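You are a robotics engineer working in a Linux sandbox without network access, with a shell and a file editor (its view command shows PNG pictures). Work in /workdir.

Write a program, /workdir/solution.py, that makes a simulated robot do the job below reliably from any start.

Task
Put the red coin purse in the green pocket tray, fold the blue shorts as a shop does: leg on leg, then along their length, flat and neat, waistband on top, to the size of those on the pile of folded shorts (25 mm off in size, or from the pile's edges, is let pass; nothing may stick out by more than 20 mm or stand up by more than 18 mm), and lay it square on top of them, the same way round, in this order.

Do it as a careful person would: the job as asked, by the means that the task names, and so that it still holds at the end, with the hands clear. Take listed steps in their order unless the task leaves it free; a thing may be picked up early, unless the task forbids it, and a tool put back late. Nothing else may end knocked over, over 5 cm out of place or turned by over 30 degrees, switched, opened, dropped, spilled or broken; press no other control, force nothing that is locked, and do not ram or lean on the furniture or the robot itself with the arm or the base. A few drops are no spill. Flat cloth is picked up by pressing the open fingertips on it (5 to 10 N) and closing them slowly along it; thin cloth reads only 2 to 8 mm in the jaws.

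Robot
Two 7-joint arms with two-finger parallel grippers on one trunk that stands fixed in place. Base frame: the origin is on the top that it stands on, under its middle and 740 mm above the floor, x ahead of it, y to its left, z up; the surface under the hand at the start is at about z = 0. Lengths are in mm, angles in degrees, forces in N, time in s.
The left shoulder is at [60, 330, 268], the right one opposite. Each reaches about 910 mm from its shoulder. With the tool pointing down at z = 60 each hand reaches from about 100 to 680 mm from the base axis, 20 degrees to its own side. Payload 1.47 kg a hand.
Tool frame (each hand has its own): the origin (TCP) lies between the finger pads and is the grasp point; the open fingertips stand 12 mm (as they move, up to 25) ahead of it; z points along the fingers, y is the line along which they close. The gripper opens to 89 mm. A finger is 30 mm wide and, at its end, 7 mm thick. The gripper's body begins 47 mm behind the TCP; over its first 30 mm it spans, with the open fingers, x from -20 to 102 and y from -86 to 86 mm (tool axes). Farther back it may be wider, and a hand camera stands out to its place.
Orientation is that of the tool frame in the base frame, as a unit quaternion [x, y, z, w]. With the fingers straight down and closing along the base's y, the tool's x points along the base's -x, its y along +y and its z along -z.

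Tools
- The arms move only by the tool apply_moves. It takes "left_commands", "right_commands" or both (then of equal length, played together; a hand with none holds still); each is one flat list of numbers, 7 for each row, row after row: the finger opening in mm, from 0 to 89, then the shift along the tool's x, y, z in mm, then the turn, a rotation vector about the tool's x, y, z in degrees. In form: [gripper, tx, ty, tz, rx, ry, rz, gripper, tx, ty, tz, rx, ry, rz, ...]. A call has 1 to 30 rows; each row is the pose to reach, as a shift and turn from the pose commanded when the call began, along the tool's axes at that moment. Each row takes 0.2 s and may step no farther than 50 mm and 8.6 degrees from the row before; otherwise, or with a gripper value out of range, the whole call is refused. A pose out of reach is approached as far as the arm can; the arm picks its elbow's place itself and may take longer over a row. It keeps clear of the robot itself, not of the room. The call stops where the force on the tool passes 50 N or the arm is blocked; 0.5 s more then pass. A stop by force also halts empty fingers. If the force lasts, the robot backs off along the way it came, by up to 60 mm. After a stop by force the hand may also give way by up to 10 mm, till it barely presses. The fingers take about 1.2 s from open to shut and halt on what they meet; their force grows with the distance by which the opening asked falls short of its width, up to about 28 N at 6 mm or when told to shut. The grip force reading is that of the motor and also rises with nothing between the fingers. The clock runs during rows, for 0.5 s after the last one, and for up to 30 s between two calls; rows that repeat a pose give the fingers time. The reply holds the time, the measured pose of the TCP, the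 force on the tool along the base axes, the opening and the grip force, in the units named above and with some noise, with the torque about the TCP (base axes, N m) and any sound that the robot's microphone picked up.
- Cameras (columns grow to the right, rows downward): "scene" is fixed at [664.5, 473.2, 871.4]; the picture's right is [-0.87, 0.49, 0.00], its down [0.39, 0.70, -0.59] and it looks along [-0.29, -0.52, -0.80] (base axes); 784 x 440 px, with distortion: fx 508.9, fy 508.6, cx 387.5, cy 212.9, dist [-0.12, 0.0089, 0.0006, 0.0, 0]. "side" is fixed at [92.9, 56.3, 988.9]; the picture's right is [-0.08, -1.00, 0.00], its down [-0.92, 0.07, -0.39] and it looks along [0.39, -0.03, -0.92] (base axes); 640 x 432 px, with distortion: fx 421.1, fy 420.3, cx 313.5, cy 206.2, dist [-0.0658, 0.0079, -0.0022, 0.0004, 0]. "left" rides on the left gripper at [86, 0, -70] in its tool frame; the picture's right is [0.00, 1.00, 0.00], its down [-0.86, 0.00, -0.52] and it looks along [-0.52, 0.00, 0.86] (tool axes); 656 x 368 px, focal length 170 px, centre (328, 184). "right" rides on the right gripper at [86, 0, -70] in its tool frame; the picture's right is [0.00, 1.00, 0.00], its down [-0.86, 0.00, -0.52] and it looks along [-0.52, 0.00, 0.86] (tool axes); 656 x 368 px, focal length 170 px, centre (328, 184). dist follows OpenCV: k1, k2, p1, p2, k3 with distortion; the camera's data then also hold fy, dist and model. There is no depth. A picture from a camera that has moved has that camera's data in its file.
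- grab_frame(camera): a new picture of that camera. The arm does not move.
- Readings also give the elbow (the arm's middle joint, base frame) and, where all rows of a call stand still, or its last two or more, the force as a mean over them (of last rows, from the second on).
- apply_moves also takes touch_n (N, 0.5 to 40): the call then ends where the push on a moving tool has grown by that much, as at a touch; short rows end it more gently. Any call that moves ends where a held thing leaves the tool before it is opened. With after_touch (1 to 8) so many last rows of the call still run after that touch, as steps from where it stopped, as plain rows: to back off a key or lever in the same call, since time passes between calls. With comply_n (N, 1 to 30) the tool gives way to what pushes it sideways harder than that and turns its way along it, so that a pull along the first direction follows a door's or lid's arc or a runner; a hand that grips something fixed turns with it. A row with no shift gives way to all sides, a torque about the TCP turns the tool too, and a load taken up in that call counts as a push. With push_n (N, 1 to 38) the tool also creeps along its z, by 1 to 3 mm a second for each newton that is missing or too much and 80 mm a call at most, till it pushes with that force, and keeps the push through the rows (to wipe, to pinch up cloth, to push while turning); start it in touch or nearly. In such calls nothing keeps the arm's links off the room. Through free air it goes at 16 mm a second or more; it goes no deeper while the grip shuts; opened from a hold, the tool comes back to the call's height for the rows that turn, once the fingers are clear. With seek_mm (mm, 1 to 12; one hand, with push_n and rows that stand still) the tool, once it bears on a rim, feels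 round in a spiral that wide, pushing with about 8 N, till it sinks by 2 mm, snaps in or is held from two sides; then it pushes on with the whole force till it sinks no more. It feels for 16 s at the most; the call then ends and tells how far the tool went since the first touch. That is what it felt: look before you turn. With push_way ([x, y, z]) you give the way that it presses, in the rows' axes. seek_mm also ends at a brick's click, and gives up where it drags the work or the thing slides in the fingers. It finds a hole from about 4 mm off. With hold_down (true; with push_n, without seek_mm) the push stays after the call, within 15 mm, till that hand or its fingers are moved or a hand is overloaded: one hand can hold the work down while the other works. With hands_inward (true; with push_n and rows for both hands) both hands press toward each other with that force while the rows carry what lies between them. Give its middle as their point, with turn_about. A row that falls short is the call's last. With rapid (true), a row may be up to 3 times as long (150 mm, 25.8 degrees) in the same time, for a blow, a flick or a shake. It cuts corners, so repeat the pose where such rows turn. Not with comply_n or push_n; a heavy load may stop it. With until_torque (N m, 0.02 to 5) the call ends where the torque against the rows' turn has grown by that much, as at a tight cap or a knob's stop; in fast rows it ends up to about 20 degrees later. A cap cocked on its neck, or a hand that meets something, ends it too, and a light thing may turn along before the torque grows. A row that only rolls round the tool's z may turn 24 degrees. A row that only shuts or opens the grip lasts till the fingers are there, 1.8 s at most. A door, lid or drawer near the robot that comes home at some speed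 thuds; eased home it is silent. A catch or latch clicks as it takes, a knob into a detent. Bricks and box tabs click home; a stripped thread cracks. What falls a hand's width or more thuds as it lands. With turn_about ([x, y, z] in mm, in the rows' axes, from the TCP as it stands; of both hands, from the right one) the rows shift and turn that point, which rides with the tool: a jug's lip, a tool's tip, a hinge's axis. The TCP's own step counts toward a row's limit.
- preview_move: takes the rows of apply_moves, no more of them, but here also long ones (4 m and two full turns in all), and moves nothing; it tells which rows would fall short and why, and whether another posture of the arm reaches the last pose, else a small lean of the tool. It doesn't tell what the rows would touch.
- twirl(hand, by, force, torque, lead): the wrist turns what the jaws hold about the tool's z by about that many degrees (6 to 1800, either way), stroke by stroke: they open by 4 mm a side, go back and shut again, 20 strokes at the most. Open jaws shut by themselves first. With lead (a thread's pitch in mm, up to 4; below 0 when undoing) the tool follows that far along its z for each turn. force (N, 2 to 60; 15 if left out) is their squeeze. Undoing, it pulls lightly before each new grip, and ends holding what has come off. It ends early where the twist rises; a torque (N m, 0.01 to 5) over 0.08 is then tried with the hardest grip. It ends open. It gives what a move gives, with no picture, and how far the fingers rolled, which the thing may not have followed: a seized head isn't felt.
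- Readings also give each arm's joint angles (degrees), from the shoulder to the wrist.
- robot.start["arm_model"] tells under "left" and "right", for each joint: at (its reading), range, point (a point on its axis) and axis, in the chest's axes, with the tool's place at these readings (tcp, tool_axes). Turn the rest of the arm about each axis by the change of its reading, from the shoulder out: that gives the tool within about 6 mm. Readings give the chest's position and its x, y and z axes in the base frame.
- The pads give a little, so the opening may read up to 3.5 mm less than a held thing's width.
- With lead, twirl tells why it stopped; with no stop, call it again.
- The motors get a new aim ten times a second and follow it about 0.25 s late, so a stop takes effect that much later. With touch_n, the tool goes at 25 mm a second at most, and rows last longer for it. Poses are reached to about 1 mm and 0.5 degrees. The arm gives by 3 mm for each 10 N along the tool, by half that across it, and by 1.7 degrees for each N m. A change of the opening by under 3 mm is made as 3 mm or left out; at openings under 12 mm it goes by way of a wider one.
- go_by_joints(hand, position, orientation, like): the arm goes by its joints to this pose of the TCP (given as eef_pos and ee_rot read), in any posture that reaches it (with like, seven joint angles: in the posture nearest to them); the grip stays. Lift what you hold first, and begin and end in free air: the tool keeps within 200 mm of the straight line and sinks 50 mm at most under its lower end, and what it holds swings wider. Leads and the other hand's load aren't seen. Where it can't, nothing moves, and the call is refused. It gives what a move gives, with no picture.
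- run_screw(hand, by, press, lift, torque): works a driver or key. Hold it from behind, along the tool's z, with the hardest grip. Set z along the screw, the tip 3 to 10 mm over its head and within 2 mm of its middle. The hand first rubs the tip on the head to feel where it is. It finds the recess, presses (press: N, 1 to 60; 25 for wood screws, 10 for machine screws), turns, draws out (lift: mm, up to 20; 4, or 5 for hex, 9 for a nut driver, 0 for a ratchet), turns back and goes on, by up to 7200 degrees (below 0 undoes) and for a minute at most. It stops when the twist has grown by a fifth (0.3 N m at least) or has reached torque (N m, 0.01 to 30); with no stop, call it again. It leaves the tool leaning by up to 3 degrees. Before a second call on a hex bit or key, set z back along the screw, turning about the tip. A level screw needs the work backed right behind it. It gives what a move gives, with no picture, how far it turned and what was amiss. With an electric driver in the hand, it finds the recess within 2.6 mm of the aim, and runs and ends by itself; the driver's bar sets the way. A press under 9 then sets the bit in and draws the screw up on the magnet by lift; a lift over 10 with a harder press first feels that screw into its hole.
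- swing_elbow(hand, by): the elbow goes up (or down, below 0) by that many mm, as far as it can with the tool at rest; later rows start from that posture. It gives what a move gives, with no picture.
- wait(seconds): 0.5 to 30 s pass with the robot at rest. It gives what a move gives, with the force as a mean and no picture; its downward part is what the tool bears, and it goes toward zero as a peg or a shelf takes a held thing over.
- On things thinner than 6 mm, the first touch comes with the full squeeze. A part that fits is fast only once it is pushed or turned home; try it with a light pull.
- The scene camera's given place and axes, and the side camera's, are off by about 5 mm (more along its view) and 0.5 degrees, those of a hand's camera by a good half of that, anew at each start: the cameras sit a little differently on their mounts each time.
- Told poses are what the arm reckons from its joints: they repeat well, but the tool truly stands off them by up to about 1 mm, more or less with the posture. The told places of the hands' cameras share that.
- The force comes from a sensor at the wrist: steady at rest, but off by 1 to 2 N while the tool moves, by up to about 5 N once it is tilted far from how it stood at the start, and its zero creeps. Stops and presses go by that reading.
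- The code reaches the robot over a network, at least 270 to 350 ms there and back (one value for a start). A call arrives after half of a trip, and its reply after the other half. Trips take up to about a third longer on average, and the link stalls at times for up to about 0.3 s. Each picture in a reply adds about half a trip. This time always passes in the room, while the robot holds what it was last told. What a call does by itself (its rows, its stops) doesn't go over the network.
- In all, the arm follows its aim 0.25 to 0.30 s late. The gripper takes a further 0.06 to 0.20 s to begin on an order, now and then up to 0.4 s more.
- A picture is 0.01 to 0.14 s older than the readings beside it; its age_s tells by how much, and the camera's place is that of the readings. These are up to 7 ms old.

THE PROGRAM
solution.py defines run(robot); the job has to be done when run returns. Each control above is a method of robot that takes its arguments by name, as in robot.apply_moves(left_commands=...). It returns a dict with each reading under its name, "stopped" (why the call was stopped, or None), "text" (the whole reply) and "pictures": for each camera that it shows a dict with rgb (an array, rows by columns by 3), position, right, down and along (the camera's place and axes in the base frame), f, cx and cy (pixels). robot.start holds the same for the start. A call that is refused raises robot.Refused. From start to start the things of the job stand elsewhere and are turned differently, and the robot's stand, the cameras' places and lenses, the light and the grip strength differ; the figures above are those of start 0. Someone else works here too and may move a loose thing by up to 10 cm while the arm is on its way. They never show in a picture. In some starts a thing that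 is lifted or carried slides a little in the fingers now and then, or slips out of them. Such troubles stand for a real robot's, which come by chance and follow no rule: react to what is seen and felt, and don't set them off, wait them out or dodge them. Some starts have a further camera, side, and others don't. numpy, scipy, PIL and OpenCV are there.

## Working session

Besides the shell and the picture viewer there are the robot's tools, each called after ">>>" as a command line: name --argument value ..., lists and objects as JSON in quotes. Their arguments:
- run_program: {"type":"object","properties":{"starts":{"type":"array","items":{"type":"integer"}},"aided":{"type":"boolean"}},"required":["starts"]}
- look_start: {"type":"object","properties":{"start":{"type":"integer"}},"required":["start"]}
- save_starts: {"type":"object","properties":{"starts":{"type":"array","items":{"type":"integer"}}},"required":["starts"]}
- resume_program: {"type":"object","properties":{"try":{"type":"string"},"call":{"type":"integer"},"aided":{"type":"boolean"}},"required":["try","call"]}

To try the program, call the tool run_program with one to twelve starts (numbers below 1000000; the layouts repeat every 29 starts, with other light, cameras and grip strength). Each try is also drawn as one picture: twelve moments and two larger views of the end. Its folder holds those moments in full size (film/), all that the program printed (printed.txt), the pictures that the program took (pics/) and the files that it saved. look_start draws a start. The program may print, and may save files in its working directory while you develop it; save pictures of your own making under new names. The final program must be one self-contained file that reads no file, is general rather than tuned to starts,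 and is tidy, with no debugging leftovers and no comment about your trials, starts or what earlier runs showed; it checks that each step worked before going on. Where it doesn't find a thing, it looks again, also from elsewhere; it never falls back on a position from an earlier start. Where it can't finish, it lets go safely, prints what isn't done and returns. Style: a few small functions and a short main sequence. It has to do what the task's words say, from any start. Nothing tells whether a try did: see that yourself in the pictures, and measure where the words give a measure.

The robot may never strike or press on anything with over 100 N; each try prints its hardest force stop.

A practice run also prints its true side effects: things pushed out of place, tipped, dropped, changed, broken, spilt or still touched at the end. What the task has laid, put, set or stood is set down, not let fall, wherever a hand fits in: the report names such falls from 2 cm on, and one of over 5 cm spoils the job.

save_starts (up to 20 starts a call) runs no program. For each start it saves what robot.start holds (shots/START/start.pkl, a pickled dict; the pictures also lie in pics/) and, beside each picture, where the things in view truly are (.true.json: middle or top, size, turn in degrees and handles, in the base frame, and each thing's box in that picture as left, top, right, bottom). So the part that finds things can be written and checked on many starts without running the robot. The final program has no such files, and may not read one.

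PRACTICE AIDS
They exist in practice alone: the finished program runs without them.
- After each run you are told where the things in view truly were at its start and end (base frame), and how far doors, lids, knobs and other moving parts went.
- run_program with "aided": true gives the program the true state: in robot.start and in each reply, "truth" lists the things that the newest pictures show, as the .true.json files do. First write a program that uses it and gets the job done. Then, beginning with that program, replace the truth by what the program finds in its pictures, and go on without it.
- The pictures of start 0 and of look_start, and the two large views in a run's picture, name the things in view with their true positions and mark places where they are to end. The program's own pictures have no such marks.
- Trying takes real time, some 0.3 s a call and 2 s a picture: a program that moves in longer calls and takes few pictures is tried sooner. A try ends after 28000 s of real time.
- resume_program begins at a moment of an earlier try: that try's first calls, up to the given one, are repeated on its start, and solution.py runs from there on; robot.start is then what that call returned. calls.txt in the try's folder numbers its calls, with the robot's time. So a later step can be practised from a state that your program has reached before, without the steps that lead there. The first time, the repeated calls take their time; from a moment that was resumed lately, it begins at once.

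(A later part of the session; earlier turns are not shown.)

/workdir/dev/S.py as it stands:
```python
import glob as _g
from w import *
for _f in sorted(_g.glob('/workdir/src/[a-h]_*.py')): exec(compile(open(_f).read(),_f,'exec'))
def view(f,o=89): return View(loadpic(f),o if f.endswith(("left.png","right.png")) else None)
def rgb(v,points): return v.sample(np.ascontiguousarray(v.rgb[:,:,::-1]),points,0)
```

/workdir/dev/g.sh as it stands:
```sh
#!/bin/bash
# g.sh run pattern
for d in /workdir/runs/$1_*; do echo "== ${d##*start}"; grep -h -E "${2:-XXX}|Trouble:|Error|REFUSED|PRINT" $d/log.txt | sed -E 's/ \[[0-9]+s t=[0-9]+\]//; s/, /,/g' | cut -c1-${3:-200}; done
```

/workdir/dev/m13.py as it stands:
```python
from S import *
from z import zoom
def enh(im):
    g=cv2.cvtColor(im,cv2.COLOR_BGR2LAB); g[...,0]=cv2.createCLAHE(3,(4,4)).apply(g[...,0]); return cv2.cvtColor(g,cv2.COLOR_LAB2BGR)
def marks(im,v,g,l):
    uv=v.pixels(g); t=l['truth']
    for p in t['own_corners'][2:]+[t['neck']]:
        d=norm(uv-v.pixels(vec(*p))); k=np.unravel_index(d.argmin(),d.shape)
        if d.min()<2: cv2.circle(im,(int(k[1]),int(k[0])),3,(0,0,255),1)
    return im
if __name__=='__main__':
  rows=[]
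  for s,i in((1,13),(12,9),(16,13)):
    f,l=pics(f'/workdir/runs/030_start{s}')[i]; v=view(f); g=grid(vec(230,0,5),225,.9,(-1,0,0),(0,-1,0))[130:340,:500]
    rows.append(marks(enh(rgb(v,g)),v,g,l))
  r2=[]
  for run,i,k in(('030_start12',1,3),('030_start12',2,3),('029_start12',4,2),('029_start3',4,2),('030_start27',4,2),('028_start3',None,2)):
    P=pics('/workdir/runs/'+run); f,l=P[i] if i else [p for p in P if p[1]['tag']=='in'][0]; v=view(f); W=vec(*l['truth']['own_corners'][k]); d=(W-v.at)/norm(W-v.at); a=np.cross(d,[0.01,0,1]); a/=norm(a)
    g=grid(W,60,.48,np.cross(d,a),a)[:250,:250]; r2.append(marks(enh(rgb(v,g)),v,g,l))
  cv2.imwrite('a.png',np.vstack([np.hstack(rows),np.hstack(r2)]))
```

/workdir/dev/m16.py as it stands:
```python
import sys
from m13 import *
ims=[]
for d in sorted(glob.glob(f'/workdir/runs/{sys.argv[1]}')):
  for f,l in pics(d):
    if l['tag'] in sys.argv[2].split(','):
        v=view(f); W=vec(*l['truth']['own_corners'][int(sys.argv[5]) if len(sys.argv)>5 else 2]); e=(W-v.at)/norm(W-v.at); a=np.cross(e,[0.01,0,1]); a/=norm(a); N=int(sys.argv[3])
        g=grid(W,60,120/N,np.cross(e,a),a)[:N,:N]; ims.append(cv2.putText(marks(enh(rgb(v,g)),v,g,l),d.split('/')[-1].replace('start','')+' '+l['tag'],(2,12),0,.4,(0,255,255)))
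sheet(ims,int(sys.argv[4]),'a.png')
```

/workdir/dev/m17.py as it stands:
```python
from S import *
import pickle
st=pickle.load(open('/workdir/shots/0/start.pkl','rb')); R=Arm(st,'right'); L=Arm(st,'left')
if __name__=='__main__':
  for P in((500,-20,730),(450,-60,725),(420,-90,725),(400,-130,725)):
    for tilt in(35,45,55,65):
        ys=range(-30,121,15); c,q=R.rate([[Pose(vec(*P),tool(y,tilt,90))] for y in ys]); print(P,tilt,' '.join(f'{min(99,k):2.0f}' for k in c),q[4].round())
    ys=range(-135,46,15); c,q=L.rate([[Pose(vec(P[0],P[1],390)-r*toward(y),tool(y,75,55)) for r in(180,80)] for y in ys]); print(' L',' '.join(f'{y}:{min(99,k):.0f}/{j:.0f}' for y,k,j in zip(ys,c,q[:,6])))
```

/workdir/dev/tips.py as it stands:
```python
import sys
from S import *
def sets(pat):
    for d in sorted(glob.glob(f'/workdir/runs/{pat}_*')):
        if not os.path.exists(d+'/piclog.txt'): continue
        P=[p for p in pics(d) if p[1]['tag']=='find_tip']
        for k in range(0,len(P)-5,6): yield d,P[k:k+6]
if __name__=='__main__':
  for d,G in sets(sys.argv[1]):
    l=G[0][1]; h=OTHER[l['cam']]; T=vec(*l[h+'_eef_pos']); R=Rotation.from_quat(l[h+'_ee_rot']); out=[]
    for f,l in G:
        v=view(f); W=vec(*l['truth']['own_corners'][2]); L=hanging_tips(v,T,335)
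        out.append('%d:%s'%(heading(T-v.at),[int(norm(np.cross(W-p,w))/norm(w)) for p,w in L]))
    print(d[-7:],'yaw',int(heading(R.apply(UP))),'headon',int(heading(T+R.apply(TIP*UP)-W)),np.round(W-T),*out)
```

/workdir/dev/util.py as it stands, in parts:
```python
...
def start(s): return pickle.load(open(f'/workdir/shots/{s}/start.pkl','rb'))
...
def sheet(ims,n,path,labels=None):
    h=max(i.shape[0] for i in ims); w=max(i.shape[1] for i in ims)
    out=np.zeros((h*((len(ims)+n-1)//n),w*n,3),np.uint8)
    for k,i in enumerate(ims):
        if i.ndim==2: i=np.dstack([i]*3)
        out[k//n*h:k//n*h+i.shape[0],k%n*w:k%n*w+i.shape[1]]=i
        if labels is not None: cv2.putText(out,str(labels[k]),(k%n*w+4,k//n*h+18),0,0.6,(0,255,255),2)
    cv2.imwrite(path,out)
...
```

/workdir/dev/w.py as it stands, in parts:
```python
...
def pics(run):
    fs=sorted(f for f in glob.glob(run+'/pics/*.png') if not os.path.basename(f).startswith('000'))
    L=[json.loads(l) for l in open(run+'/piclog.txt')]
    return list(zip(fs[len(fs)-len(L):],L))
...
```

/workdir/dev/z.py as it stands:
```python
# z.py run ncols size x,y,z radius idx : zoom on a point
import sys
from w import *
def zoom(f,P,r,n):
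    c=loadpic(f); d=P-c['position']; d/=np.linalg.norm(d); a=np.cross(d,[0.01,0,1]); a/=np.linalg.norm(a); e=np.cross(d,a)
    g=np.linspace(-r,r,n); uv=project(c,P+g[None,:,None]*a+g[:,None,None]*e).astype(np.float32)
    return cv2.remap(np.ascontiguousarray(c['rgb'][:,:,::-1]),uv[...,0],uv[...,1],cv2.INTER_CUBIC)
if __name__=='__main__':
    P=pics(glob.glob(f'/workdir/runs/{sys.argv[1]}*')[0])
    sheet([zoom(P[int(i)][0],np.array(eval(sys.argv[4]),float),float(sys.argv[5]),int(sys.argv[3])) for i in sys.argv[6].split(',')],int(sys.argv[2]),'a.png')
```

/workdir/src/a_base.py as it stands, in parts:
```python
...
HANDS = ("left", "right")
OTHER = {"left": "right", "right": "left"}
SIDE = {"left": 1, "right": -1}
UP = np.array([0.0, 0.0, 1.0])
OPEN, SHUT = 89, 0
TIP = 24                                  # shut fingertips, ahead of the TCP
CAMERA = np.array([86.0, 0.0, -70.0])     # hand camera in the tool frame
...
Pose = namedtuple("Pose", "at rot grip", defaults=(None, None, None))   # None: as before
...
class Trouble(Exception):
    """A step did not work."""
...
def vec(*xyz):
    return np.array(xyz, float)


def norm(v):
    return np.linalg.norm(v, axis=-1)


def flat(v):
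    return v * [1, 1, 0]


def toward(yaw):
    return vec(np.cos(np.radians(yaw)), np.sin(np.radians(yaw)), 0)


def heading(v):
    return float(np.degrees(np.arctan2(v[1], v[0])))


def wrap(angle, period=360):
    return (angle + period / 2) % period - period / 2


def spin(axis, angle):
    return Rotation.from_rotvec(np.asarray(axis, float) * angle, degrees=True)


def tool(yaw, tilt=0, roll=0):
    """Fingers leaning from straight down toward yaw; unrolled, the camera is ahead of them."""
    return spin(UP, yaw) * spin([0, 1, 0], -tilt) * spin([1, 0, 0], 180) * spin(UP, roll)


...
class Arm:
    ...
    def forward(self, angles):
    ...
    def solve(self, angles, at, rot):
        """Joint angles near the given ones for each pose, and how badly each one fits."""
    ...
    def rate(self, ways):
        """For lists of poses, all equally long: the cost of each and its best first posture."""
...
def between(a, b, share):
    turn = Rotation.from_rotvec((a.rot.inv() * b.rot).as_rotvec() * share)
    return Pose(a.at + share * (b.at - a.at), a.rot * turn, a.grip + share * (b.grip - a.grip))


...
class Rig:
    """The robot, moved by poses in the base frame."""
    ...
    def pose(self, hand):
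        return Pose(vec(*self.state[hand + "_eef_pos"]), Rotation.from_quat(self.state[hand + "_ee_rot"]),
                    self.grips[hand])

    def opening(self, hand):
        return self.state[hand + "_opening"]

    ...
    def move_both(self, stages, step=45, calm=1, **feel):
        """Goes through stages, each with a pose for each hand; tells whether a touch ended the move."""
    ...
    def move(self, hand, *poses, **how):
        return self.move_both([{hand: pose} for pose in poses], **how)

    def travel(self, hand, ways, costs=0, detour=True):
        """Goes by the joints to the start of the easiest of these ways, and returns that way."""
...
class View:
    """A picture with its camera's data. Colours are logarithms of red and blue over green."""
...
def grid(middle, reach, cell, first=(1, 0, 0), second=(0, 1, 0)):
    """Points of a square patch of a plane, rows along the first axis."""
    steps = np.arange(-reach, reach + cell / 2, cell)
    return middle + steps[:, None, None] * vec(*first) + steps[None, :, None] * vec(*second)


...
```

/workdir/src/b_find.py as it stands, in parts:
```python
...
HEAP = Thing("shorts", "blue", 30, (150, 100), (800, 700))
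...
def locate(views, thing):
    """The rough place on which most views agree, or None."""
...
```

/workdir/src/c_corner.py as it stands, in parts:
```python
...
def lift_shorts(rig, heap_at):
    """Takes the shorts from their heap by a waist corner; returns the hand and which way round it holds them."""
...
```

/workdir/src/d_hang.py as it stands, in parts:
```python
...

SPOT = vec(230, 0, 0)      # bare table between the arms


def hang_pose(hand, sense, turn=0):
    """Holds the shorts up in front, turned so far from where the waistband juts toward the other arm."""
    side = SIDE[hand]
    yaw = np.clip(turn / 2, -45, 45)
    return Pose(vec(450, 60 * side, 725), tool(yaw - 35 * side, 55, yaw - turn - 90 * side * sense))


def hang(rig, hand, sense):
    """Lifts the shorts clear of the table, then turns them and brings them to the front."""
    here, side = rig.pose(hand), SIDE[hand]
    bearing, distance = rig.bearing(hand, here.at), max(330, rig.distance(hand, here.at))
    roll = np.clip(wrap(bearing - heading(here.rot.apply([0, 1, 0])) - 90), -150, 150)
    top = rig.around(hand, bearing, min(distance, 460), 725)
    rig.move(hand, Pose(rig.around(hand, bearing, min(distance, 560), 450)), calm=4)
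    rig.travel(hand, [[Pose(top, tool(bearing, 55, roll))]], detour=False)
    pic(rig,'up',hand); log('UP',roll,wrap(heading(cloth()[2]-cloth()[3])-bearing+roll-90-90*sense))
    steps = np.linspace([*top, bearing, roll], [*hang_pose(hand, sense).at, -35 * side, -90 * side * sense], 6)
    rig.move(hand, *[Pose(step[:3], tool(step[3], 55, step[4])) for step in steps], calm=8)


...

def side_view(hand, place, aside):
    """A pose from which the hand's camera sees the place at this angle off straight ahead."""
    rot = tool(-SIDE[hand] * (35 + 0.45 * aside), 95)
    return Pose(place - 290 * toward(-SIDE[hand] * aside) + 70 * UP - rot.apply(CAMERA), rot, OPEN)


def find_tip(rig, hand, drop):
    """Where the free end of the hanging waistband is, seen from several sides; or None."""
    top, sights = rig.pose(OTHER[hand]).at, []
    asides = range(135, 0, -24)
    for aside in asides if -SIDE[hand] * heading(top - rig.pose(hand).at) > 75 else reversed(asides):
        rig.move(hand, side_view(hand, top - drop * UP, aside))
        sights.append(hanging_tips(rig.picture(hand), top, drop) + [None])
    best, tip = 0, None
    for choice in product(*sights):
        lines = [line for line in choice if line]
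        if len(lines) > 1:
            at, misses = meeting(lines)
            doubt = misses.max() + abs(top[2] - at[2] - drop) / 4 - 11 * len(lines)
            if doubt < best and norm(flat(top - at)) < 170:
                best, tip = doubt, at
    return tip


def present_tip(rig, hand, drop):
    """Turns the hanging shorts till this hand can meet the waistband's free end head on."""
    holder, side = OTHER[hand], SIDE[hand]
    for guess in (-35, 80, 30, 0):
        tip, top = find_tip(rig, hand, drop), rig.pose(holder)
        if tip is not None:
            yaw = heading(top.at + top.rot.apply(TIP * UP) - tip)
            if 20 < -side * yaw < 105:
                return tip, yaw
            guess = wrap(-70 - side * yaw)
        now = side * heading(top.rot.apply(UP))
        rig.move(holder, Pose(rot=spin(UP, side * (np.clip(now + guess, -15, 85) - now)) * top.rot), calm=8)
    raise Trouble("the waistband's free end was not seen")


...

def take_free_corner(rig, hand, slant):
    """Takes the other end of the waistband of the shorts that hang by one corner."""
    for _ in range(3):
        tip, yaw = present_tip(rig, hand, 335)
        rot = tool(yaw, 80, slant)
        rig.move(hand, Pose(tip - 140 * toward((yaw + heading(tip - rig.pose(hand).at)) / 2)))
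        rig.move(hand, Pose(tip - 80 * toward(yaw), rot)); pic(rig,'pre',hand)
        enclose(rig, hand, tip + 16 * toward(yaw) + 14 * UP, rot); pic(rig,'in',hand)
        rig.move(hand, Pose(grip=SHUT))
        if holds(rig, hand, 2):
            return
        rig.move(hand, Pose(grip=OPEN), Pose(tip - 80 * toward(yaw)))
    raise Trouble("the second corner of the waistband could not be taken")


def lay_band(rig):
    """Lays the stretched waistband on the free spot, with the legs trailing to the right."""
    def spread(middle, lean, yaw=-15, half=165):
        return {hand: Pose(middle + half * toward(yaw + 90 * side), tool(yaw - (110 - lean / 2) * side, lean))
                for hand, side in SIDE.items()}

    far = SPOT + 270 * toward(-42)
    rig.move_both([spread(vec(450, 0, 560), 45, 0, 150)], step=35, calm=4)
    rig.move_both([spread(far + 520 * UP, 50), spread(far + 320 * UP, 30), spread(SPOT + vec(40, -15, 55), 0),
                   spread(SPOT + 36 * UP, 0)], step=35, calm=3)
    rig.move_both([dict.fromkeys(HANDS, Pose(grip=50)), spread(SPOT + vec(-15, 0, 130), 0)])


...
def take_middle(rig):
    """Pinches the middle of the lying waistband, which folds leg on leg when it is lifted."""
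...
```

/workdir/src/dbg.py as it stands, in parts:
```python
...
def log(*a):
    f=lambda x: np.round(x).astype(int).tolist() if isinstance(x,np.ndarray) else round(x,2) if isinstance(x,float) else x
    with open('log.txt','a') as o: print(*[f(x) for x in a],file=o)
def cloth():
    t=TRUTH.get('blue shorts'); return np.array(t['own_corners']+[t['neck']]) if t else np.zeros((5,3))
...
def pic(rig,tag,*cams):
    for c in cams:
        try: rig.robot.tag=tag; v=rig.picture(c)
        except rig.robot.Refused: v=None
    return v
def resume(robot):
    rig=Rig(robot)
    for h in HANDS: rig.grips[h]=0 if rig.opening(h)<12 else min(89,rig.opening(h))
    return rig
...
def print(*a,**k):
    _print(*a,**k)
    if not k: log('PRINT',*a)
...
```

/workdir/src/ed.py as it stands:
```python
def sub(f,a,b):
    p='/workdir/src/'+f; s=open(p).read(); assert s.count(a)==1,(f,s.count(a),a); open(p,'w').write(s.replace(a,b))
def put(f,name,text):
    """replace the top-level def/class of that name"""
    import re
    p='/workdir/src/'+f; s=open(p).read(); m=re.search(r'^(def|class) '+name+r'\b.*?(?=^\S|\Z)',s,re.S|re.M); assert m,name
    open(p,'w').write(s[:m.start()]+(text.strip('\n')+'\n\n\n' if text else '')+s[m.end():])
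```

>>> run_program --starts '[0,1,16,27,12,5]' --aided true

```text
start 0: the program ran to its end; ended at 48 s after 19 calls; force stops 0; side effects: din shorts is still touched; picture: runs/045_start0/film.png
truly, at the start (base frame, mm): red coin purse middle [443.0, -11.0, 10.0], turned 171.0 degrees; din dish top [364.0, 203.0, 4.0], turned 165.0 degrees; blue shorts middle [676.0, -215.0, 34.0], its own corners (two of the hem, then the upper outer ends) [[723.0, -214.0, 1.0], [683.0, -90.0, 1.0], [582.0, -116.0, 5.0], [592.0, -266.0, 2.0]], the middle of its top edge [638.0, -146.0, 1.0], 18% lying open; green pocket tray middle [364.0, 203.0, 11.0], turned 165.0 degrees; folded beige shorts middle [619.0, 225.0, 30.0], turned 91.0 degrees; folded grey shorts middle [638.0, 239.0, 14.0], turned 88.0 degrees; linen board middle [621.0, 229.0, 3.0], turned 90.0 degrees
truly, at the end (base frame, mm): red coin purse middle [443.0, -11.0, 10.0], turned 171.0 degrees; din dish top [364.0, 203.0, 4.0], turned 165.0 degrees; blue shorts middle [452.0, -34.0, 392.0], its own corners (two of the hem, then the upper outer ends) [[390.0, -4.0, 260.0], [504.0, -94.0, 61.0], [546.0, -69.0, 375.0], [462.0, -24.0, 711.0]], the middle of its top edge [524.0, -26.0, 523.0], 11% lying open; green pocket tray middle [364.0, 203.0, 11.0], turned 165.0 degrees; folded beige shorts middle [619.0, 225.0, 30.0], turned 91.0 degrees; folded grey shorts middle [638.0, 239.0, 14.0], turned 88.0 degrees

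start 1: the program ran to its end; ended at 44 s after 19 calls; force stops 0; side effects: din shorts is still touched; picture: runs/045_start1/film.png
truly, at the start (base frame, mm): red coin purse middle [208.0, -128.0, 10.0], turned 142.0 degrees; din dish top [370.0, 121.0, 4.0], turned 149.0 degrees; blue shorts middle [295.0, -381.0, 34.0], its own corners (two of the hem, then the upper outer ends) [[320.0, -421.0, 1.0], [405.0, -323.0, 1.0], [331.0, -250.0, 6.0], [208.0, -336.0, 2.0]], the middle of its top edge [334.0, -313.0, 1.0], 18% lying open; folded beige shorts middle [517.0, -83.0, 30.0], turned 44.0 degrees; folded grey shorts middle [539.0, -88.0, 14.0], turned 41.0 degrees; linen board middle [522.0, -82.0, 3.0], turned 43.0 degrees; green pocket tray middle [370.0, 121.0, 11.0], turned 149.0 degrees
truly, at the end (base frame, mm): red coin purse middle [208.0, -128.0, 10.0], turned 142.0 degrees; din dish top [370.0, 121.0, 4.0], turned 149.0 degrees; blue shorts middle [463.0, -34.0, 396.0], its own corners (two of the hem, then the upper outer ends) [[504.0, -110.0, 266.0], [437.0, 49.0, 66.0], [398.0, 33.0, 379.0], [449.0, -35.0, 707.0]], the middle of its top edge [391.0, -15.0, 521.0], 12% lying open; green pocket tray middle [370.0, 121.0, 11.0], turned 149.0 degrees; folded beige shorts middle [517.0, -83.0, 30.0], turned 44.0 degrees

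start 16: the program ran to its end; ended at 41 s after 19 calls; force stops 0; side effects: din shorts is still touched; picture: runs/045_start16/film.png
truly, at the start (base frame, mm): red coin purse middle [479.0, 297.0, 10.0], turned -145.0 degrees; din dish top [238.0, 429.0, 4.0], turned -135.0 degrees; blue shorts middle [772.0, 303.0, 34.0], its own corners (two of the hem, then the upper outer ends) [[809.0, 332.0, 1.0], [702.0, 406.0, 1.0], [638.0, 324.0, 5.0], [737.0, 212.0, 2.0]], the middle of its top edge [701.0, 334.0, 1.0], 18% lying open; folded beige shorts middle [422.0, 592.0, 30.0], turned 139.0 degrees; folded grey shorts middle [425.0, 613.0, 14.0], turned 136.0 degrees; linen board middle [420.0, 596.0, 3.0], turned 137.0 degrees; green pocket tray middle [238.0, 429.0, 11.0], turned -135.0 degrees
truly, at the end (base frame, mm): red coin purse middle [479.0, 297.0, 10.0], turned -145.0 degrees; din dish top [238.0, 429.0, 4.0], turned -135.0 degrees; blue shorts middle [458.0, 31.0, 390.0], its own corners (two of the hem, then the upper outer ends) [[468.0, -55.0, 263.0], [409.0, 93.0, 59.0], [365.0, 54.0, 372.0], [440.0, 29.0, 708.0]], the middle of its top edge [383.0, 12.0, 519.0], 11% lying open

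start 27: the program ran to its end; ended at 43 s after 20 calls; force stops 0; side effects: din shorts is still touched; picture: runs/045_start27/film.png
truly, at the start (base frame, mm): red coin purse middle [279.0, -361.0, 10.0], turned 72.0 degrees; din dish top [468.0, -261.0, 4.0], turned 103.0 degrees; blue shorts middle [97.0, -579.0, 34.0], its own corners (two of the hem, then the upper outer ends) [[80.0, -623.0, 1.0], [210.0, -631.0, 1.0], [223.0, -528.0, 5.0], [80.0, -483.0, 2.0]], the middle of its top edge [174.0, -569.0, 1.0], 18% lying open; green pocket tray middle [468.0, -261.0, 11.0], turned 103.0 degrees; folded beige shorts middle [502.0, -516.0, 30.0], turned -1.0 degrees
truly, at the end (base frame, mm): red coin purse middle [279.0, -361.0, 10.0], turned 72.0 degrees; din dish top [468.0, -261.0, 4.0], turned 103.0 degrees; blue shorts middle [481.0, -67.0, 399.0], its own corners (two of the hem, then the upper outer ends) [[418.0, -127.0, 276.0], [490.0, 22.0, 72.0], [435.0, 13.0, 372.0], [467.0, -47.0, 699.0]], the middle of its top edge [432.0, -20.0, 513.0], 12% lying open

start 12: the program ran to its end; ended at 42 s after 19 calls; force stops 0; side effects: din shorts is still touched; picture: runs/045_start12/film.png
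truly, at the start (base frame, mm): red coin purse middle [381.0, -217.0, 10.0], turned 143.0 degrees; din dish top [463.0, -66.0, 4.0], turned 125.0 degrees; blue shorts middle [375.0, -540.0, 34.0], its own corners (two of the hem, then the upper outer ends) [[389.0, -584.0, 1.0], [496.0, -511.0, 1.0], [442.0, -422.0, 5.0], [302.0, -475.0, 2.0]], the middle of its top edge [429.0, -484.0, 1.0], 18% lying open; green pocket tray middle [463.0, -66.0, 11.0], turned 125.0 degrees; folded beige shorts middle [666.0, -202.0, 30.0], turned 48.0 degrees; folded grey shorts middle [688.0, -206.0, 14.0], turned 46.0 degrees; linen board middle [670.0, -201.0, 3.0], turned 47.0 degrees
truly, at the end (base frame, mm): red coin purse middle [381.0, -217.0, 10.0], turned 143.0 degrees; din dish top [463.0, -66.0, 4.0], turned 125.0 degrees; blue shorts middle [461.0, -38.0, 393.0], its own corners (two of the hem, then the upper outer ends) [[439.0, -119.0, 265.0], [413.0, 37.0, 68.0], [365.0, -6.0, 377.0], [441.0, -42.0, 703.0]], the middle of its top edge [384.0, -47.0, 515.0], 13% lying open; green pocket tray middle [463.0, -66.0, 11.0], turned 125.0 degrees

start 5: the program ran to its end; ended at 43 s after 19 calls; force stops 0; side effects: din shorts is still touched; picture: runs/045_start5/film.png
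truly, at the start (base frame, mm): red coin purse middle [447.0, 10.0, 10.0], turned -150.0 degrees; din dish top [370.0, 157.0, 4.0], turned -170.0 degrees; blue shorts middle [639.0, -218.0, 34.0], its own corners (two of the hem, then the upper outer ends) [[682.0, -237.0, 1.0], [698.0, -108.0, 1.0], [595.0, -89.0, 5.0], [542.0, -229.0, 2.0]], the middle of its top edge [634.0, -140.0, 1.0], 18% lying open; green pocket tray middle [370.0, 157.0, 11.0], turned -170.0 degrees; folded beige shorts middle [619.0, 233.0, 30.0], turned 90.0 degrees; folded grey shorts middle [638.0, 247.0, 14.0], turned 88.0 degrees; linen board middle [621.0, 237.0, 3.0], turned 89.0 degrees
truly, at the end (base frame, mm): red coin purse middle [447.0, 10.0, 10.0], turned -150.0 degrees; din dish top [370.0, 157.0, 4.0], turned -170.0 degrees; blue shorts middle [457.0, -30.0, 392.0], its own corners (two of the hem, then the upper outer ends) [[416.0, -101.0, 260.0], [410.0, 62.0, 70.0], [367.0, 19.0, 382.0], [440.0, -35.0, 703.0]], the middle of its top edge [379.0, -27.0, 515.0], 13% lying open; green pocket tray middle [370.0, 157.0, 11.0], turned -170.0 degrees; folded beige shorts middle [619.0, 233.0, 30.0], turned 90.0 degrees; folded grey shorts middle [638.0, 247.0, 14.0], turned 88.0 degrees
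```

```bash
cd /workdir/dev; ./g.sh 045 "^[A-Z0-9]{2,} "
```

```text
== 0
UP -63.09 -170.85
AZ r 1 44 2.5 0:339/78 -335 60
== 1
UP 101.49 39.61
AZ r 1 44 3.1 0:132/104 -332 66
== 12
UP 64.88 35.36
AZ r 1 44 7.5 0:155/109 -334 68
== 16
UP -22.92 -4.77
AZ l 1 44 8.2 0:178/105 -339 59
== 27
#6 pick_corner REFUSED it found no way there; nothing moved right [71,-488,148] [-49,-49,19,174,-23,81,133]
UP 51.04 10.84
AZ r 1 25 6.8 0:117/71 -339 73
== 5
UP 59.54 20.71
AZ r 1 44 7.6 0:146/117 -329 68
```

```bash
cd /workdir/src; python3 - <<'E'
from ed import *
put('d_hang.py','present_tip','''
def present_tip(rig, hand, sense):
    """Turns the hanging shorts till this hand can meet the waistband's free end head on."""
    holder, side, turn = OTHER[hand], SIDE[hand], 0
    for guess in (0, 70, -70, 140, 0):
        tip, top = find_tip(rig, hand, DROP), rig.pose(holder)
        if tip is not None:
            yaw = heading(top.at + top.rot.apply(TIP * UP) - tip)
            if 35 < -side * yaw < 115:
                return tip, yaw
            guess = turn + wrap(-75 * side - yaw)
        goal = side * sense * (70 + wrap(side * sense * guess - 70))
        log('TURN',tip is not None and yaw,goal)
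        rig.move(holder, *[hang_pose(holder, sense, t) for t in np.linspace(turn, goal, 4)], calm=8)
        turn = goal
    raise Trouble("the waistband's free end was not seen")
''')
sub('d_hang.py','def take_free_corner(rig, hand, slant):','def take_free_corner(rig, hand, sense, slant):')
sub('d_hang.py','present_tip(rig, hand, 335)','present_tip(rig, hand, sense)')
sub('d_hang.py','# bare table between the arms\n','# bare table between the arms\nDROP = 335                 # from a hand that holds one end of the waistband down to its other end\n')
sub('d_hang.py','def lay_band(rig):','''def hand_over(rig, hand, sense):
    """Hangs the shorts from the corner in this hand; the other hand lets its corner down and leaves it."""
    other, side = OTHER[hand], SIDE[hand]
    top, rot = hang_pose(hand, -1), tool(50 * side, 70, 90 * side * sense)
    rig.move_both([{hand: Pose(vec(450, 150 * side, 600), top.rot), other: Pose(vec(450, -150 * side, 620), rot)},
                   {hand: top, other: Pose(vec(430, -90 * side, 420))}], calm=5)
    rig.move(other, Pose(grip=OPEN), Pose(vec(350, -200 * side, 430)))


def lay_band(rig):''')
E
cat > x2.py <<'E'
def rel(rig,tag,h,k):
    pic(rig,'shut',h); p=rig.pose(h); c=cloth(); log(tag,p.rot.inv().apply(c[k]-p.at),rig.opening(h),'CW2',int(norm(c[4]-c[2])),'CW3',int(norm(c[4]-c[3])))
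def run(robot):
    rig=resume(robot); h,o='right','left'; sense=1
    take_free_corner(rig,o,sense,55); rel(rig,'GRIP1',o,2)
    hand_over(rig,o,sense)
    take_free_corner(rig,h,-1,0); rel(rig,'GRIP2',h,3)
    lay_band(rig); take_middle(rig)
E
./mk x2.py
```

```text
(no output)
```

>>> resume_program --try "045_start1" --call 19 --aided true

```text
start 1: the program ran to its end; ended at 64 s after 16 calls; force stops 0; side effects: din shorts is still touched; picture: runs/046_start1/film.png
truly, at the start (base frame, mm): red coin purse middle [208.0, -128.0, 10.0], turned 142.0 degrees; din dish top [370.0, 121.0, 4.0], turned 149.0 degrees; blue shorts middle [295.0, -381.0, 34.0], its own corners (two of the hem, then the upper outer ends) [[320.0, -421.0, 1.0], [405.0, -323.0, 1.0], [331.0, -250.0, 6.0], [208.0, -336.0, 2.0]], the middle of its top edge [334.0, -313.0, 1.0], 18% lying open; folded beige shorts middle [517.0, -83.0, 30.0], turned 44.0 degrees; folded grey shorts middle [539.0, -88.0, 14.0], turned 41.0 degrees; linen board middle [522.0, -82.0, 3.0], turned 43.0 degrees; green pocket tray middle [370.0, 121.0, 11.0], turned 149.0 degrees
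truly, at the end (base frame, mm): red coin purse middle [208.0, -128.0, 10.0], turned 142.0 degrees; din dish top [370.0, 121.0, 4.0], turned 149.0 degrees; blue shorts middle [468.0, -38.0, 400.0], its own corners (two of the hem, then the upper outer ends) [[485.0, -120.0, 265.0], [467.0, 42.0, 70.0], [430.0, 45.0, 388.0], [461.0, -36.0, 712.0]], the middle of its top edge [407.0, 2.0, 527.0], 12% lying open; green pocket tray middle [370.0, 121.0, 11.0], turned 149.0 degrees; folded beige shorts middle [517.0, -83.0, 30.0], turned 44.0 degrees
```

```bash
cd /workdir/dev; ./g.sh 046 "^[A-Z0-9]{2,} |pic.* (pre|in) "; python3 m16.py '046_*' pre,in,shut 200 6
```

```text
== 1
TURN -32.42 -42.58
CRASH d,sense)
<run_path>.Trouble: a hand could not reach its placeTraceback (most recent call last):
  File "/workdir/dev/m16.py", line 9, in <module>
    sheet(ims,int(sys.argv[4]),'a.png')
    ~~~~~^^^^^^^^^^^^^^^^^^^^^^^^^^^^^^
  File "/workdir/dev/util.py", line 30, in sheet
    h=max(i.shape[0] for i in ims); w=max(i.shape[1] for i in ims)
ValueError: max() iterable argument is empty
```

View /workdir/dev/a.png

```text
The path /workdir/dev/a.png does not exist. Please provide a valid path.
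```

```bash
cd /workdir/dev; grep -v pic ../runs/046_start1/log.txt | cut -c1-230 | head -13; grep pic5 ../runs/046_start1/log.txt
```

```text
#1 [114s t=46] find_tip L(647 69 380) o=88.8 F(0 -0 0) q(34 44 -51 85 118 118 -113) 
#3 [123s t=48] find_tip L(562 135 381) o=88.8 F(0 -1 -0) q(53 20 -67 118 105 110 -125) 
#5 [132s t=50] find_tip L(456 156 381) o=88.8 F(-1 -0 -0) q(52 -32 -54 146 86 63 -130) 
#7 [139s t=53] find_tip L(353 130 380) o=88.8 F(-0 -0 -0) q(37 -64 -24 171 102 38 -128) 
#9 [146s t=55] find_tip L(272 62 380) o=88.8 F(-0 -1 -0) q(37 -76 25 172 159 18 -135) 
#11 [152s t=57] find_tip L(228 -35 380) o=88.8 F(-0 -1 0) q(11 -82 67 151 176 4 -110) 
TURN -32.42 -42.58
#13 [165s t=61] present_tip R(450 -60 725) o=3.6 F(0 0 -2) q(-10 -17 38 70 -5 70 129) 
#14 [168s t=62] find_tip L(228 -37 381) o=88.8 F(-0 -0 0) q(11 -82 67 151 176 4 -110) 
#16 [175s t=64] find_tip L(258 32 380) o=88.8 F(-0 -0 -0) q(23 -82 52 169 161 19 -109) 
      ! ["left hand out of reach, approached as far as the arm can: row 3 (row 3: the arm would meet the robot's body; short by 33.0 mm and 3.0 degrees)"]
CRASH d, sense)
               ~~~~~~~~~~~^^^^^^^^^^^^^^^^^^
#12   pic5 left find_tip [[503,-116,267],[435,40,65],[401,29,379],[448,-35,707],[391,-17,520]] 725.0
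```

```bash
cd /workdir/src; python3 - <<'E'
from ed import *
sub('d_hang.py','Pose(vec(450, 60 * side, 725), tool(yaw - 35 * side,','Pose(vec(480, 140 * side, 725), tool(yaw - 25 * side,')
sub('d_hang.py','-35 * side, -90 * side * sense], 6)','-25 * side, -90 * side * sense], 6)')
sub('d_hang.py','(35 + 0.45 * aside), 95)','(25 + 0.5 * aside), 88)')
sub('d_hang.py','place - 290 * toward(-SIDE[hand] * aside) + 70 * UP','place - 275 * toward(-SIDE[hand] * aside) + 110 * UP')
sub('d_hang.py','range(135, 0, -24)','range(125, -20, -28)')
sub('d_hang.py','vec(430, -90 * side, 420)','vec(460, -10 * side, 420)')
sub('d_hang.py','vec(350, -200 * side, 430)','vec(380, -120 * side, 430)')
sub('d_hang.py','35 < -side * yaw < 115','20 < -side * yaw < 105')
sub('d_hang.py','wrap(-75 * side - yaw)','wrap(-70 * side - yaw)')
E
cd ../dev; python3 - <<'E'
from m17 import *
P=vec(480,-140,390)
ys=range(-135,46,15); c,q=L.rate([[Pose(P-r*toward(y),tool(y,80,55)) for r in(180,80)] for y in ys]); print(' L',' '.join(f'{y}:{min(99,k):.0f}/{j[3]:.0f}/{j[5]:.0f}' for y,k,j in zip(ys,c,q)))
for a in range(125,-20,-28):
    c,q=L.rate([[side_view('left',P,a)]]); print(a,c.round(),q.round())
E
python3 tips.py 046
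```

```text
 L -135:99/32/116 -120:4/72/81 -105:4/107/53 -90:3/132/27 -75:3/131/-69 -60:1/154/-47 -45:2/165/-36 -30:3/149/39 -15:42/136/73 0:46/116/84 15:63/88/126 30:99/42/134 45:99/4/128
125 [2.] [[  22.   23.  -18.   91.   98.   85. -114.]]
97 [3.] [[  36.   -9.  -26.  128.   99.   64. -122.]]
69 [2.] [[ 94. -61. -57. 164.   1. -26. -48.]]
41 [1.] [[ 69. -30.   1. 167.  32. -50. -21.]]
13 [18.] [[ -5. -71.  61. 150. -29. -11.  84.]]
-15 [51.] [[  27.   16.   71.  112. -107.   86.  117.]]
_start1 yaw 35 headon -50 [ -49.   89. -346.] -134:[3] -110:[12, 156, 33] -86:[25] -62:[38] -38:[76] -14:[]
```

View /workdir/dev/a.png

```text
The path /workdir/dev/a.png does not exist. Please provide a valid path.
```

```bash
cd /workdir/dev; cat > m18.py <<'E'
import sys
from m13 import *
ims=[]; N=int(sys.argv[3]); r=float(sys.argv[5]); k=int(sys.argv[6]) if len(sys.argv)>6 else 2
for d in sorted(glob.glob(f'/workdir/runs/{sys.argv[1]}')):
  P=pics(d)
  for f,l in ([p for p in P if p[1]['tag'] in sys.argv[2].split(',')] if sys.argv[2][0].isalpha() else eval('P['+sys.argv[2]+']')):
        v=view(f); W=vec(*l['truth']['own_corners'][k]) if k>=0 else min((vec(*c) for c in l['truth']['own_corners'][2:]),key=lambda c:c[2]); e=(W-v.at)/norm(W-v.at); a=np.cross(e,[0.01,0,1]); a/=norm(a)
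        g=grid(W,r,2*r/N,np.cross(e,a),a)[:N,:N]; ims.append(cv2.putText(marks(enh(rgb(v,g)),v,g,l),d.split('/')[-1].replace('start','')+' '+l['tag'][:5]+' %.0f'%heading(e),(2,12),0,.4,(0,255,255)))
sheet(ims,int(sys.argv[4]),'a.png')
E
python3 m18.py '046_*' 0:6 180 6 110
```

```text
(no output)
```

View /workdir/dev/a.png

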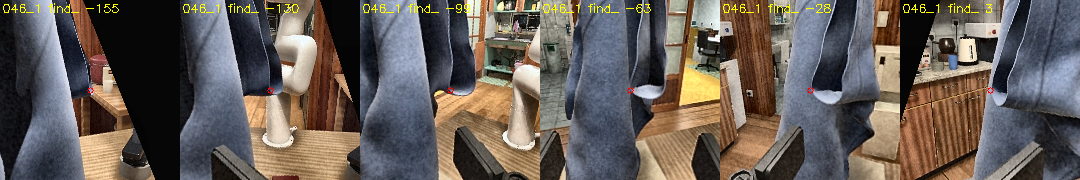

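```bash
cd /workdir/src; python3 - <<'E'
from ed import *
sub('d_hang.py','range(125, -20, -28)','range(130, 20, -21)')
sub('d_hang.py','(25 + 0.5 * aside), 88)','(20 + 0.6 * aside), 88)')
sub('d_hang.py','''                best, tip = doubt, at
''','''                across = toward(heading(top - at) + 90)     # the outlines show the far side of the band's loop
                best, tip = doubt, at + 18 * across * np.sign(sum(eye - at for eye, _ in lines) @ across)
''')
sub('d_hang.py','top, sights = rig.pose(OTHER[hand]).at, []','top, sights = rig.fingertips(OTHER[hand]), []')
sub('d_hang.py','tip, top = find_tip(rig, hand, DROP), rig.pose(holder)','tip = find_tip(rig, hand, DROP)')
sub('d_hang.py','heading(top.at + top.rot.apply(TIP * UP) - tip)','heading(rig.fingertips(holder) - tip)')
sub('d_hang.py','20 < -side * yaw < 105','35 < -side * yaw < 110')
sub('a_base.py','''    def opening(self''','''    def fingertips(self, hand):
        return self.pose(hand).at + self.pose(hand).rot.apply(TIP * UP)

    def opening(self''')
E
cat > x5.py <<'E'
def rel(rig,tag,h,k):
    pic(rig,'shut',h); p=rig.pose(h); c=cloth(); log(tag,p.rot.inv().apply(c[k]-p.at),rig.opening(h),'CW2',int(norm(c[4]-c[2])),'CW3',int(norm(c[4]-c[3])))
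def run(robot):
    rig=Rig(robot)
    views=[View(p,rig.opening(n) if n in HANDS else None) for n,p in robot.start['pictures'].items()]
    h,sense=lift_shorts(rig,locate(views,HEAP)); o=OTHER[h]
    rig.travel(o,[[side_view(o,hang_pose(h,1).at-DROP*UP,a) for a in(85,130,25)]])
    hang(rig,h,sense)
    take_free_corner(rig,o,sense,50); rel(rig,'GRIP1',o,2)
    hand_over(rig,o,sense)
    take_free_corner(rig,h,-1,20); rel(rig,'GRIP2',h,3)
    lay_band(rig); take_middle(rig)
E
./mk x5.py
```

```text
(no output)
```

>>> run_program --starts '[1,0]' --aided true

```text
start 1: the program ran to its end; ended at 25 s after 11 calls; force stops 0; side effects: din shorts is still touched; picture: runs/047_start1/film.png
truly, at the start (base frame, mm): red coin purse middle [208.0, -128.0, 10.0], turned 142.0 degrees; din dish top [370.0, 121.0, 4.0], turned 149.0 degrees; blue shorts middle [295.0, -381.0, 34.0], its own corners (two of the hem, then the upper outer ends) [[320.0, -421.0, 1.0], [405.0, -323.0, 1.0], [331.0, -250.0, 6.0], [208.0, -336.0, 2.0]], the middle of its top edge [334.0, -313.0, 1.0], 18% lying open; folded beige shorts middle [517.0, -83.0, 30.0], turned 44.0 degrees; folded grey shorts middle [539.0, -88.0, 14.0], turned 41.0 degrees; linen board middle [522.0, -82.0, 3.0], turned 43.0 degrees; green pocket tray middle [370.0, 121.0, 11.0], turned 149.0 degrees
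truly, at the end (base frame, mm): red coin purse middle [208.0, -128.0, 10.0], turned 142.0 degrees; din dish top [370.0, 121.0, 4.0], turned 149.0 degrees; blue shorts middle [289.0, -383.0, 41.0], its own corners (two of the hem, then the upper outer ends) [[317.0, -419.0, 1.0], [405.0, -318.0, 1.0], [318.0, -252.0, 5.0], [202.0, -344.0, 116.0]], the middle of its top edge [311.0, -308.0, 3.0], 19% lying open; folded beige shorts middle [517.0, -83.0, 30.0], turned 44.0 degrees; folded grey shorts middle [539.0, -88.0, 14.0], turned 41.0 degrees; linen board middle [522.0, -82.0, 3.0], turned 43.0 degrees

start 0: the program ran to its end; ended at 23 s after 11 calls; force stops 0; side effects: din shorts is still touched; picture: runs/047_start0/film.png
truly, at the start (base frame, mm): red coin purse middle [443.0, -11.0, 10.0], turned 171.0 degrees; din dish top [364.0, 203.0, 4.0], turned 165.0 degrees; blue shorts middle [676.0, -215.0, 34.0], its own corners (two of the hem, then the upper outer ends) [[723.0, -214.0, 1.0], [683.0, -90.0, 1.0], [582.0, -116.0, 5.0], [592.0, -266.0, 2.0]], the middle of its top edge [638.0, -146.0, 1.0], 18% lying open; green pocket tray middle [364.0, 203.0, 11.0], turned 165.0 degrees; folded beige shorts middle [619.0, 225.0, 30.0], turned 91.0 degrees; folded grey shorts middle [638.0, 239.0, 14.0], turned 88.0 degrees; linen board middle [621.0, 229.0, 3.0], turned 90.0 degrees
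truly, at the end (base frame, mm): red coin purse middle [443.0, -11.0, 10.0], turned 171.0 degrees; din dish top [364.0, 203.0, 4.0], turned 165.0 degrees; blue shorts middle [670.0, -216.0, 41.0], its own corners (two of the hem, then the upper outer ends) [[721.0, -215.0, 1.0], [681.0, -85.0, 1.0], [577.0, -117.0, 5.0], [581.0, -257.0, 112.0]], the middle of its top edge [622.0, -153.0, 2.0], 19% lying open
```

```bash
cd /workdir/dev; ./g.sh 047 "^[A-Z0-9]{2,} |!"; python3 m18.py '047_*' pre,in,shut 170 6 70 -1
```

```text
== 0
CRASH Traceback (most recent call last):
<run_path>.Trouble: the left arm found no way
== 1
CRASH Traceback (most recent call last):
<run_path>.Trouble: the left arm found no way
Traceback (most recent call last):
  File "/workdir/dev/m18.py", line 9, in <module>
    sheet(ims,int(sys.argv[4]),'a.png')
    ~~~~~^^^^^^^^^^^^^^^^^^^^^^^^^^^^^^
  File "/workdir/dev/util.py", line 30, in sheet
    h=max(i.shape[0] for i in ims); w=max(i.shape[1] for i in ims)
ValueError: max() iterable argument is empty
```

View /workdir/dev/a.png

```text
The path /workdir/dev/a.png does not exist. Please provide a valid path.
```

```bash
cd /workdir/dev; python3 - <<'E'
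from m17 import *
P=vec(500,-130,380)
for r,hh,tilt,a0,k in((275,110,88,20,.6),(250,130,80,20,.6),(240,140,75,22,.55),(240,100,85,22,.55)):
    def sv(a):
        rot=tool(-(a0+k*a),tilt); return Pose(P-r*toward(-a)+hh*UP-rot.apply(CAMERA),rot)
    c,q=L.rate([[sv(109)]]); out=[]
    for a in list(range(109,131,7))+list(range(130,24,-7))+list(range(25,131,7)):
        p=sv(a); q,c=L.solve(q,p.at[None],p.rot.as_matrix()[None]); w=L.forward(q)[2][0,5]
        if (a-25)%21==0: out.append(f'{a}:{c[0]:.0f}/{norm(w-L.shoulder):.0f}/{q[0,3]:.0f}/{q[0,4]:.0f}/{q[0,5]:.0f}')
    print(r,hh,tilt,' '.join(out[2:9]),out[-1])
E
```

```text
275 110 88 130:2/597/69/96/97 109:2/484/107/95/85 88:2/369/134/99/66 67:3/285/152/117/36 46:42/285/152/173/16 25:94/347/139/175/2 25:94/347/139/175/2 130:4/596/70/72/81
250 130 80 130:2/596/70/89/94 109:2/489/105/87/79 88:2/384/131/90/56 67:2/311/146/104/25 46:17/332/142/161/4 25:69/383/131/175/-6 25:69/383/131/175/-6 130:3/595/70/78/86
240 140 75 130:2/585/74/83/87 109:2/486/106/82/71 88:2/388/130/84/50 67:2/318/145/92/20 46:4/344/139/139/-3 25:54/403/127/175/-12 25:54/403/127/175/-12 130:2/585/74/88/90
240 100 85 130:2/568/81/95/88 109:2/468/111/96/75 88:2/370/134/102/56 67:3/308/147/123/31 46:48/309/147/175/16 25:67/359/136/175/5 25:67/359/136/175/5 130:4/567/81/72/70
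```

```bash
cd /workdir/dev; cat >> m17.py <<'E'
def sim(A,poses,show=True):
    c,q=A.rate([[poses[0]]]); out=[]
    for a,b in zip(poses,poses[1:]):
        worst=0
        for s in np.linspace(0,1,9)[1:]:
            p=between(a._replace(grip=0),b._replace(grip=0),s); q,c=A.solve(q,p.at[None],p.rot.as_matrix()[None]); worst=max(worst,c[0])
        out.append(f'{worst:.0f}({q[0,3]:.0f} {q[0,4]:.0f} {q[0,5]:.0f} {q[0,6]:.0f})')
    return ' '.join(out)
E
python3 - <<'E'
from m17 import *
P=vec(500,-130,380)
def sv(a):
    rot=tool(-(0+.55*a),58,-90); return Pose(P-265*toward(-a)+70*UP-rot.apply(CAMERA),rot)
for a in(140,80,20):
    p=sv(a); 
    for dz in(0,120):
        u,r,al=spin([0,1,0],31).apply(p.rot.inv().apply(P+dz*UP-p.at)-CAMERA); print(a,round(170*r/al),round(170*u/al),end=' | ')
    print(norm(flat(p.at-P)).round(),p.at.round())
print(sim(L,[sv(a) for a in(80,140,116,92,68,44,20,80,140)]))
for y in(-110,-90,-70,-50,-30):
    rot=spin(tool(y,70).apply(UP),50)*tool(y,62); print(y,sim(L,[sv(80),sv(20),sv(-y),Pose(P-180*toward(y),rot),Pose(P-80*toward(y),rot)]))
E
```

```text
140 3 -92 | 140 97 -149 | 162.0 [633. -37. 413.]
80 34 -13 | 80 124 -43 | 170.0 [437.  28. 413.]
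20 55 68 | 20 163 59 | 207.0 [ 293. -135.  413.]
2(86 68 60 5) 2(114 58 36 13) 2(138 28 13 49) 1(148 -15 11 109) 3(139 -41 31 155) 541(116 -55 61 175) 37(145 12 9 74) 2(86 67 60 5)
-110 526(116 -54 60 175) 20(120 57 31 16) 9(90 70 92 -162) 8(94 72 81 -159)
-90 526(116 -54 60 175) 30(139 32 13 48) 3(123 65 56 -155) 3(117 74 49 -153)
-70 526(116 -54 60 175) 44(148 -4 10 99) 2(150 -3 4 -86) 3(137 10 -4 -92)
-50 526(116 -54 60 175) 206(143 -30 23 141) 3(154 -53 -7 -7) 3(138 -42 -13 -10)
-30 526(116 -54 60 175) 408(128 -45 45 169) 17(145 -60 20 32) 4(128 -77 20 41)
```

```bash
cd /workdir/src; python3 - <<'E'
from ed import *
sub('d_hang.py','range(130, 20, -21)','range(140, 30, -25)')
put('d_hang.py','side_view','''
def side_view(hand, place, aside):
    """A pose from which the hand's camera sees the place at this angle off straight ahead."""
    rot = tool(-SIDE[hand] * (10 + aside / 2), 52, -SIDE[hand] * min(90, 20 + aside))
    return Pose(place - 265 * toward(-SIDE[hand] * aside) + 90 * UP - rot.apply(CAMERA), rot, OPEN)
''')
sub('d_hang.py','vec(480, 140 * side, 725)','vec(495, 135 * side, 725)')
sub('d_hang.py','35 < -side * yaw < 110','42 < -side * yaw < 110')
sub('d_hang.py','wrap(-70 * side - yaw)','wrap(-78 * side - yaw)')
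sub('d_hang.py','at) > 75 else','at) > 85 else')
sub('d_hang.py','rot = tool(yaw, 80, slant)','rot = spin(tool(yaw, 72).apply(UP), slant) * tool(yaw, 60)')
sub('x5.py','for a in(85,130,25)','for a in(90,115)')
E
./mk x5.py; cd ../dev; python3 - <<'E'
from m17 import *
for h,A,sl in(('left',L,50),('right',R,20)):
  P=hang_pose(OTHER[h],1).at-DROP*UP+vec(18,0,-10); sv=lambda a:side_view(h,P,a)
  print(sim(A,[sv(a) for a in(90,140,90,40,90,140)]))
  for y in(-110,-78,-45):
    y*=SIDE[h]; rot=spin(tool(y,72).apply(UP),sl)*tool(y,60); print(y,sim(A,[sv(90),sv(40),Pose(P-150*toward(y),sv(40).rot),Pose(P-80*toward(y),rot),Pose(P,rot)]))
  print(sim(A,[hang_pose(h,1,-SIDE[h]*t) for t in(0,-60,-110,0,80,160,250)]))
E
```

```text
2(74 60 68 11) 2(131 22 26 52) 2(142 -40 35 120) 2(131 22 26 52) 2(74 62 69 11)
-110 2(142 -38 34 118) 2(124 -11 10 72) 7(93 80 83 -159) 7(92 83 75 -156)
-78 2(142 -38 34 118) 2(136 -24 13 87) 2(105 -99 -45 25) 2(90 -103 -40 36)
-45 2(142 -38 34 118) 2(139 -36 20 106) 3(126 -88 3 38) 3(111 -85 6 33)
4(64 -37 81 158) 2457(50 -50 96 175) 1660(75 -3 65 91) 1(54 47 92 3) 1(47 55 99 -75) 11(47 55 99 -165)
1(75 48 62 16) 1(129 44 33 36) 1(144 -6 28 95) 1(129 44 33 37) 2(75 48 62 15)
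110 1(144 -5 28 95) 1(124 1 10 63) 2(76 54 85 -79) 1(75 55 78 -75)
78 1(144 -5 28 95) 1(137 5 11 65) 2(115 70 48 -73) 2(104 69 42 -68)
45 1(144 -5 28 95) 1(141 -4 15 83) 2(133 48 -3 -24) 2(117 43 -1 -21)
1(65 -30 78 155) 2525(49 -53 97 175) 1555(75 10 66 84) 1(54 47 92 3) 2(47 51 97 -74) 10(47 51 97 -164)
```

```bash
cd /workdir/src; python3 - <<'E'
from ed import *
sub('d_hang.py','(70 + wrap(side * sense * guess - 70))','np.clip(85 + wrap(side * sense * guess - 85), -62, 235)')
E
./mk x5.py
```

```text
(no output)
```

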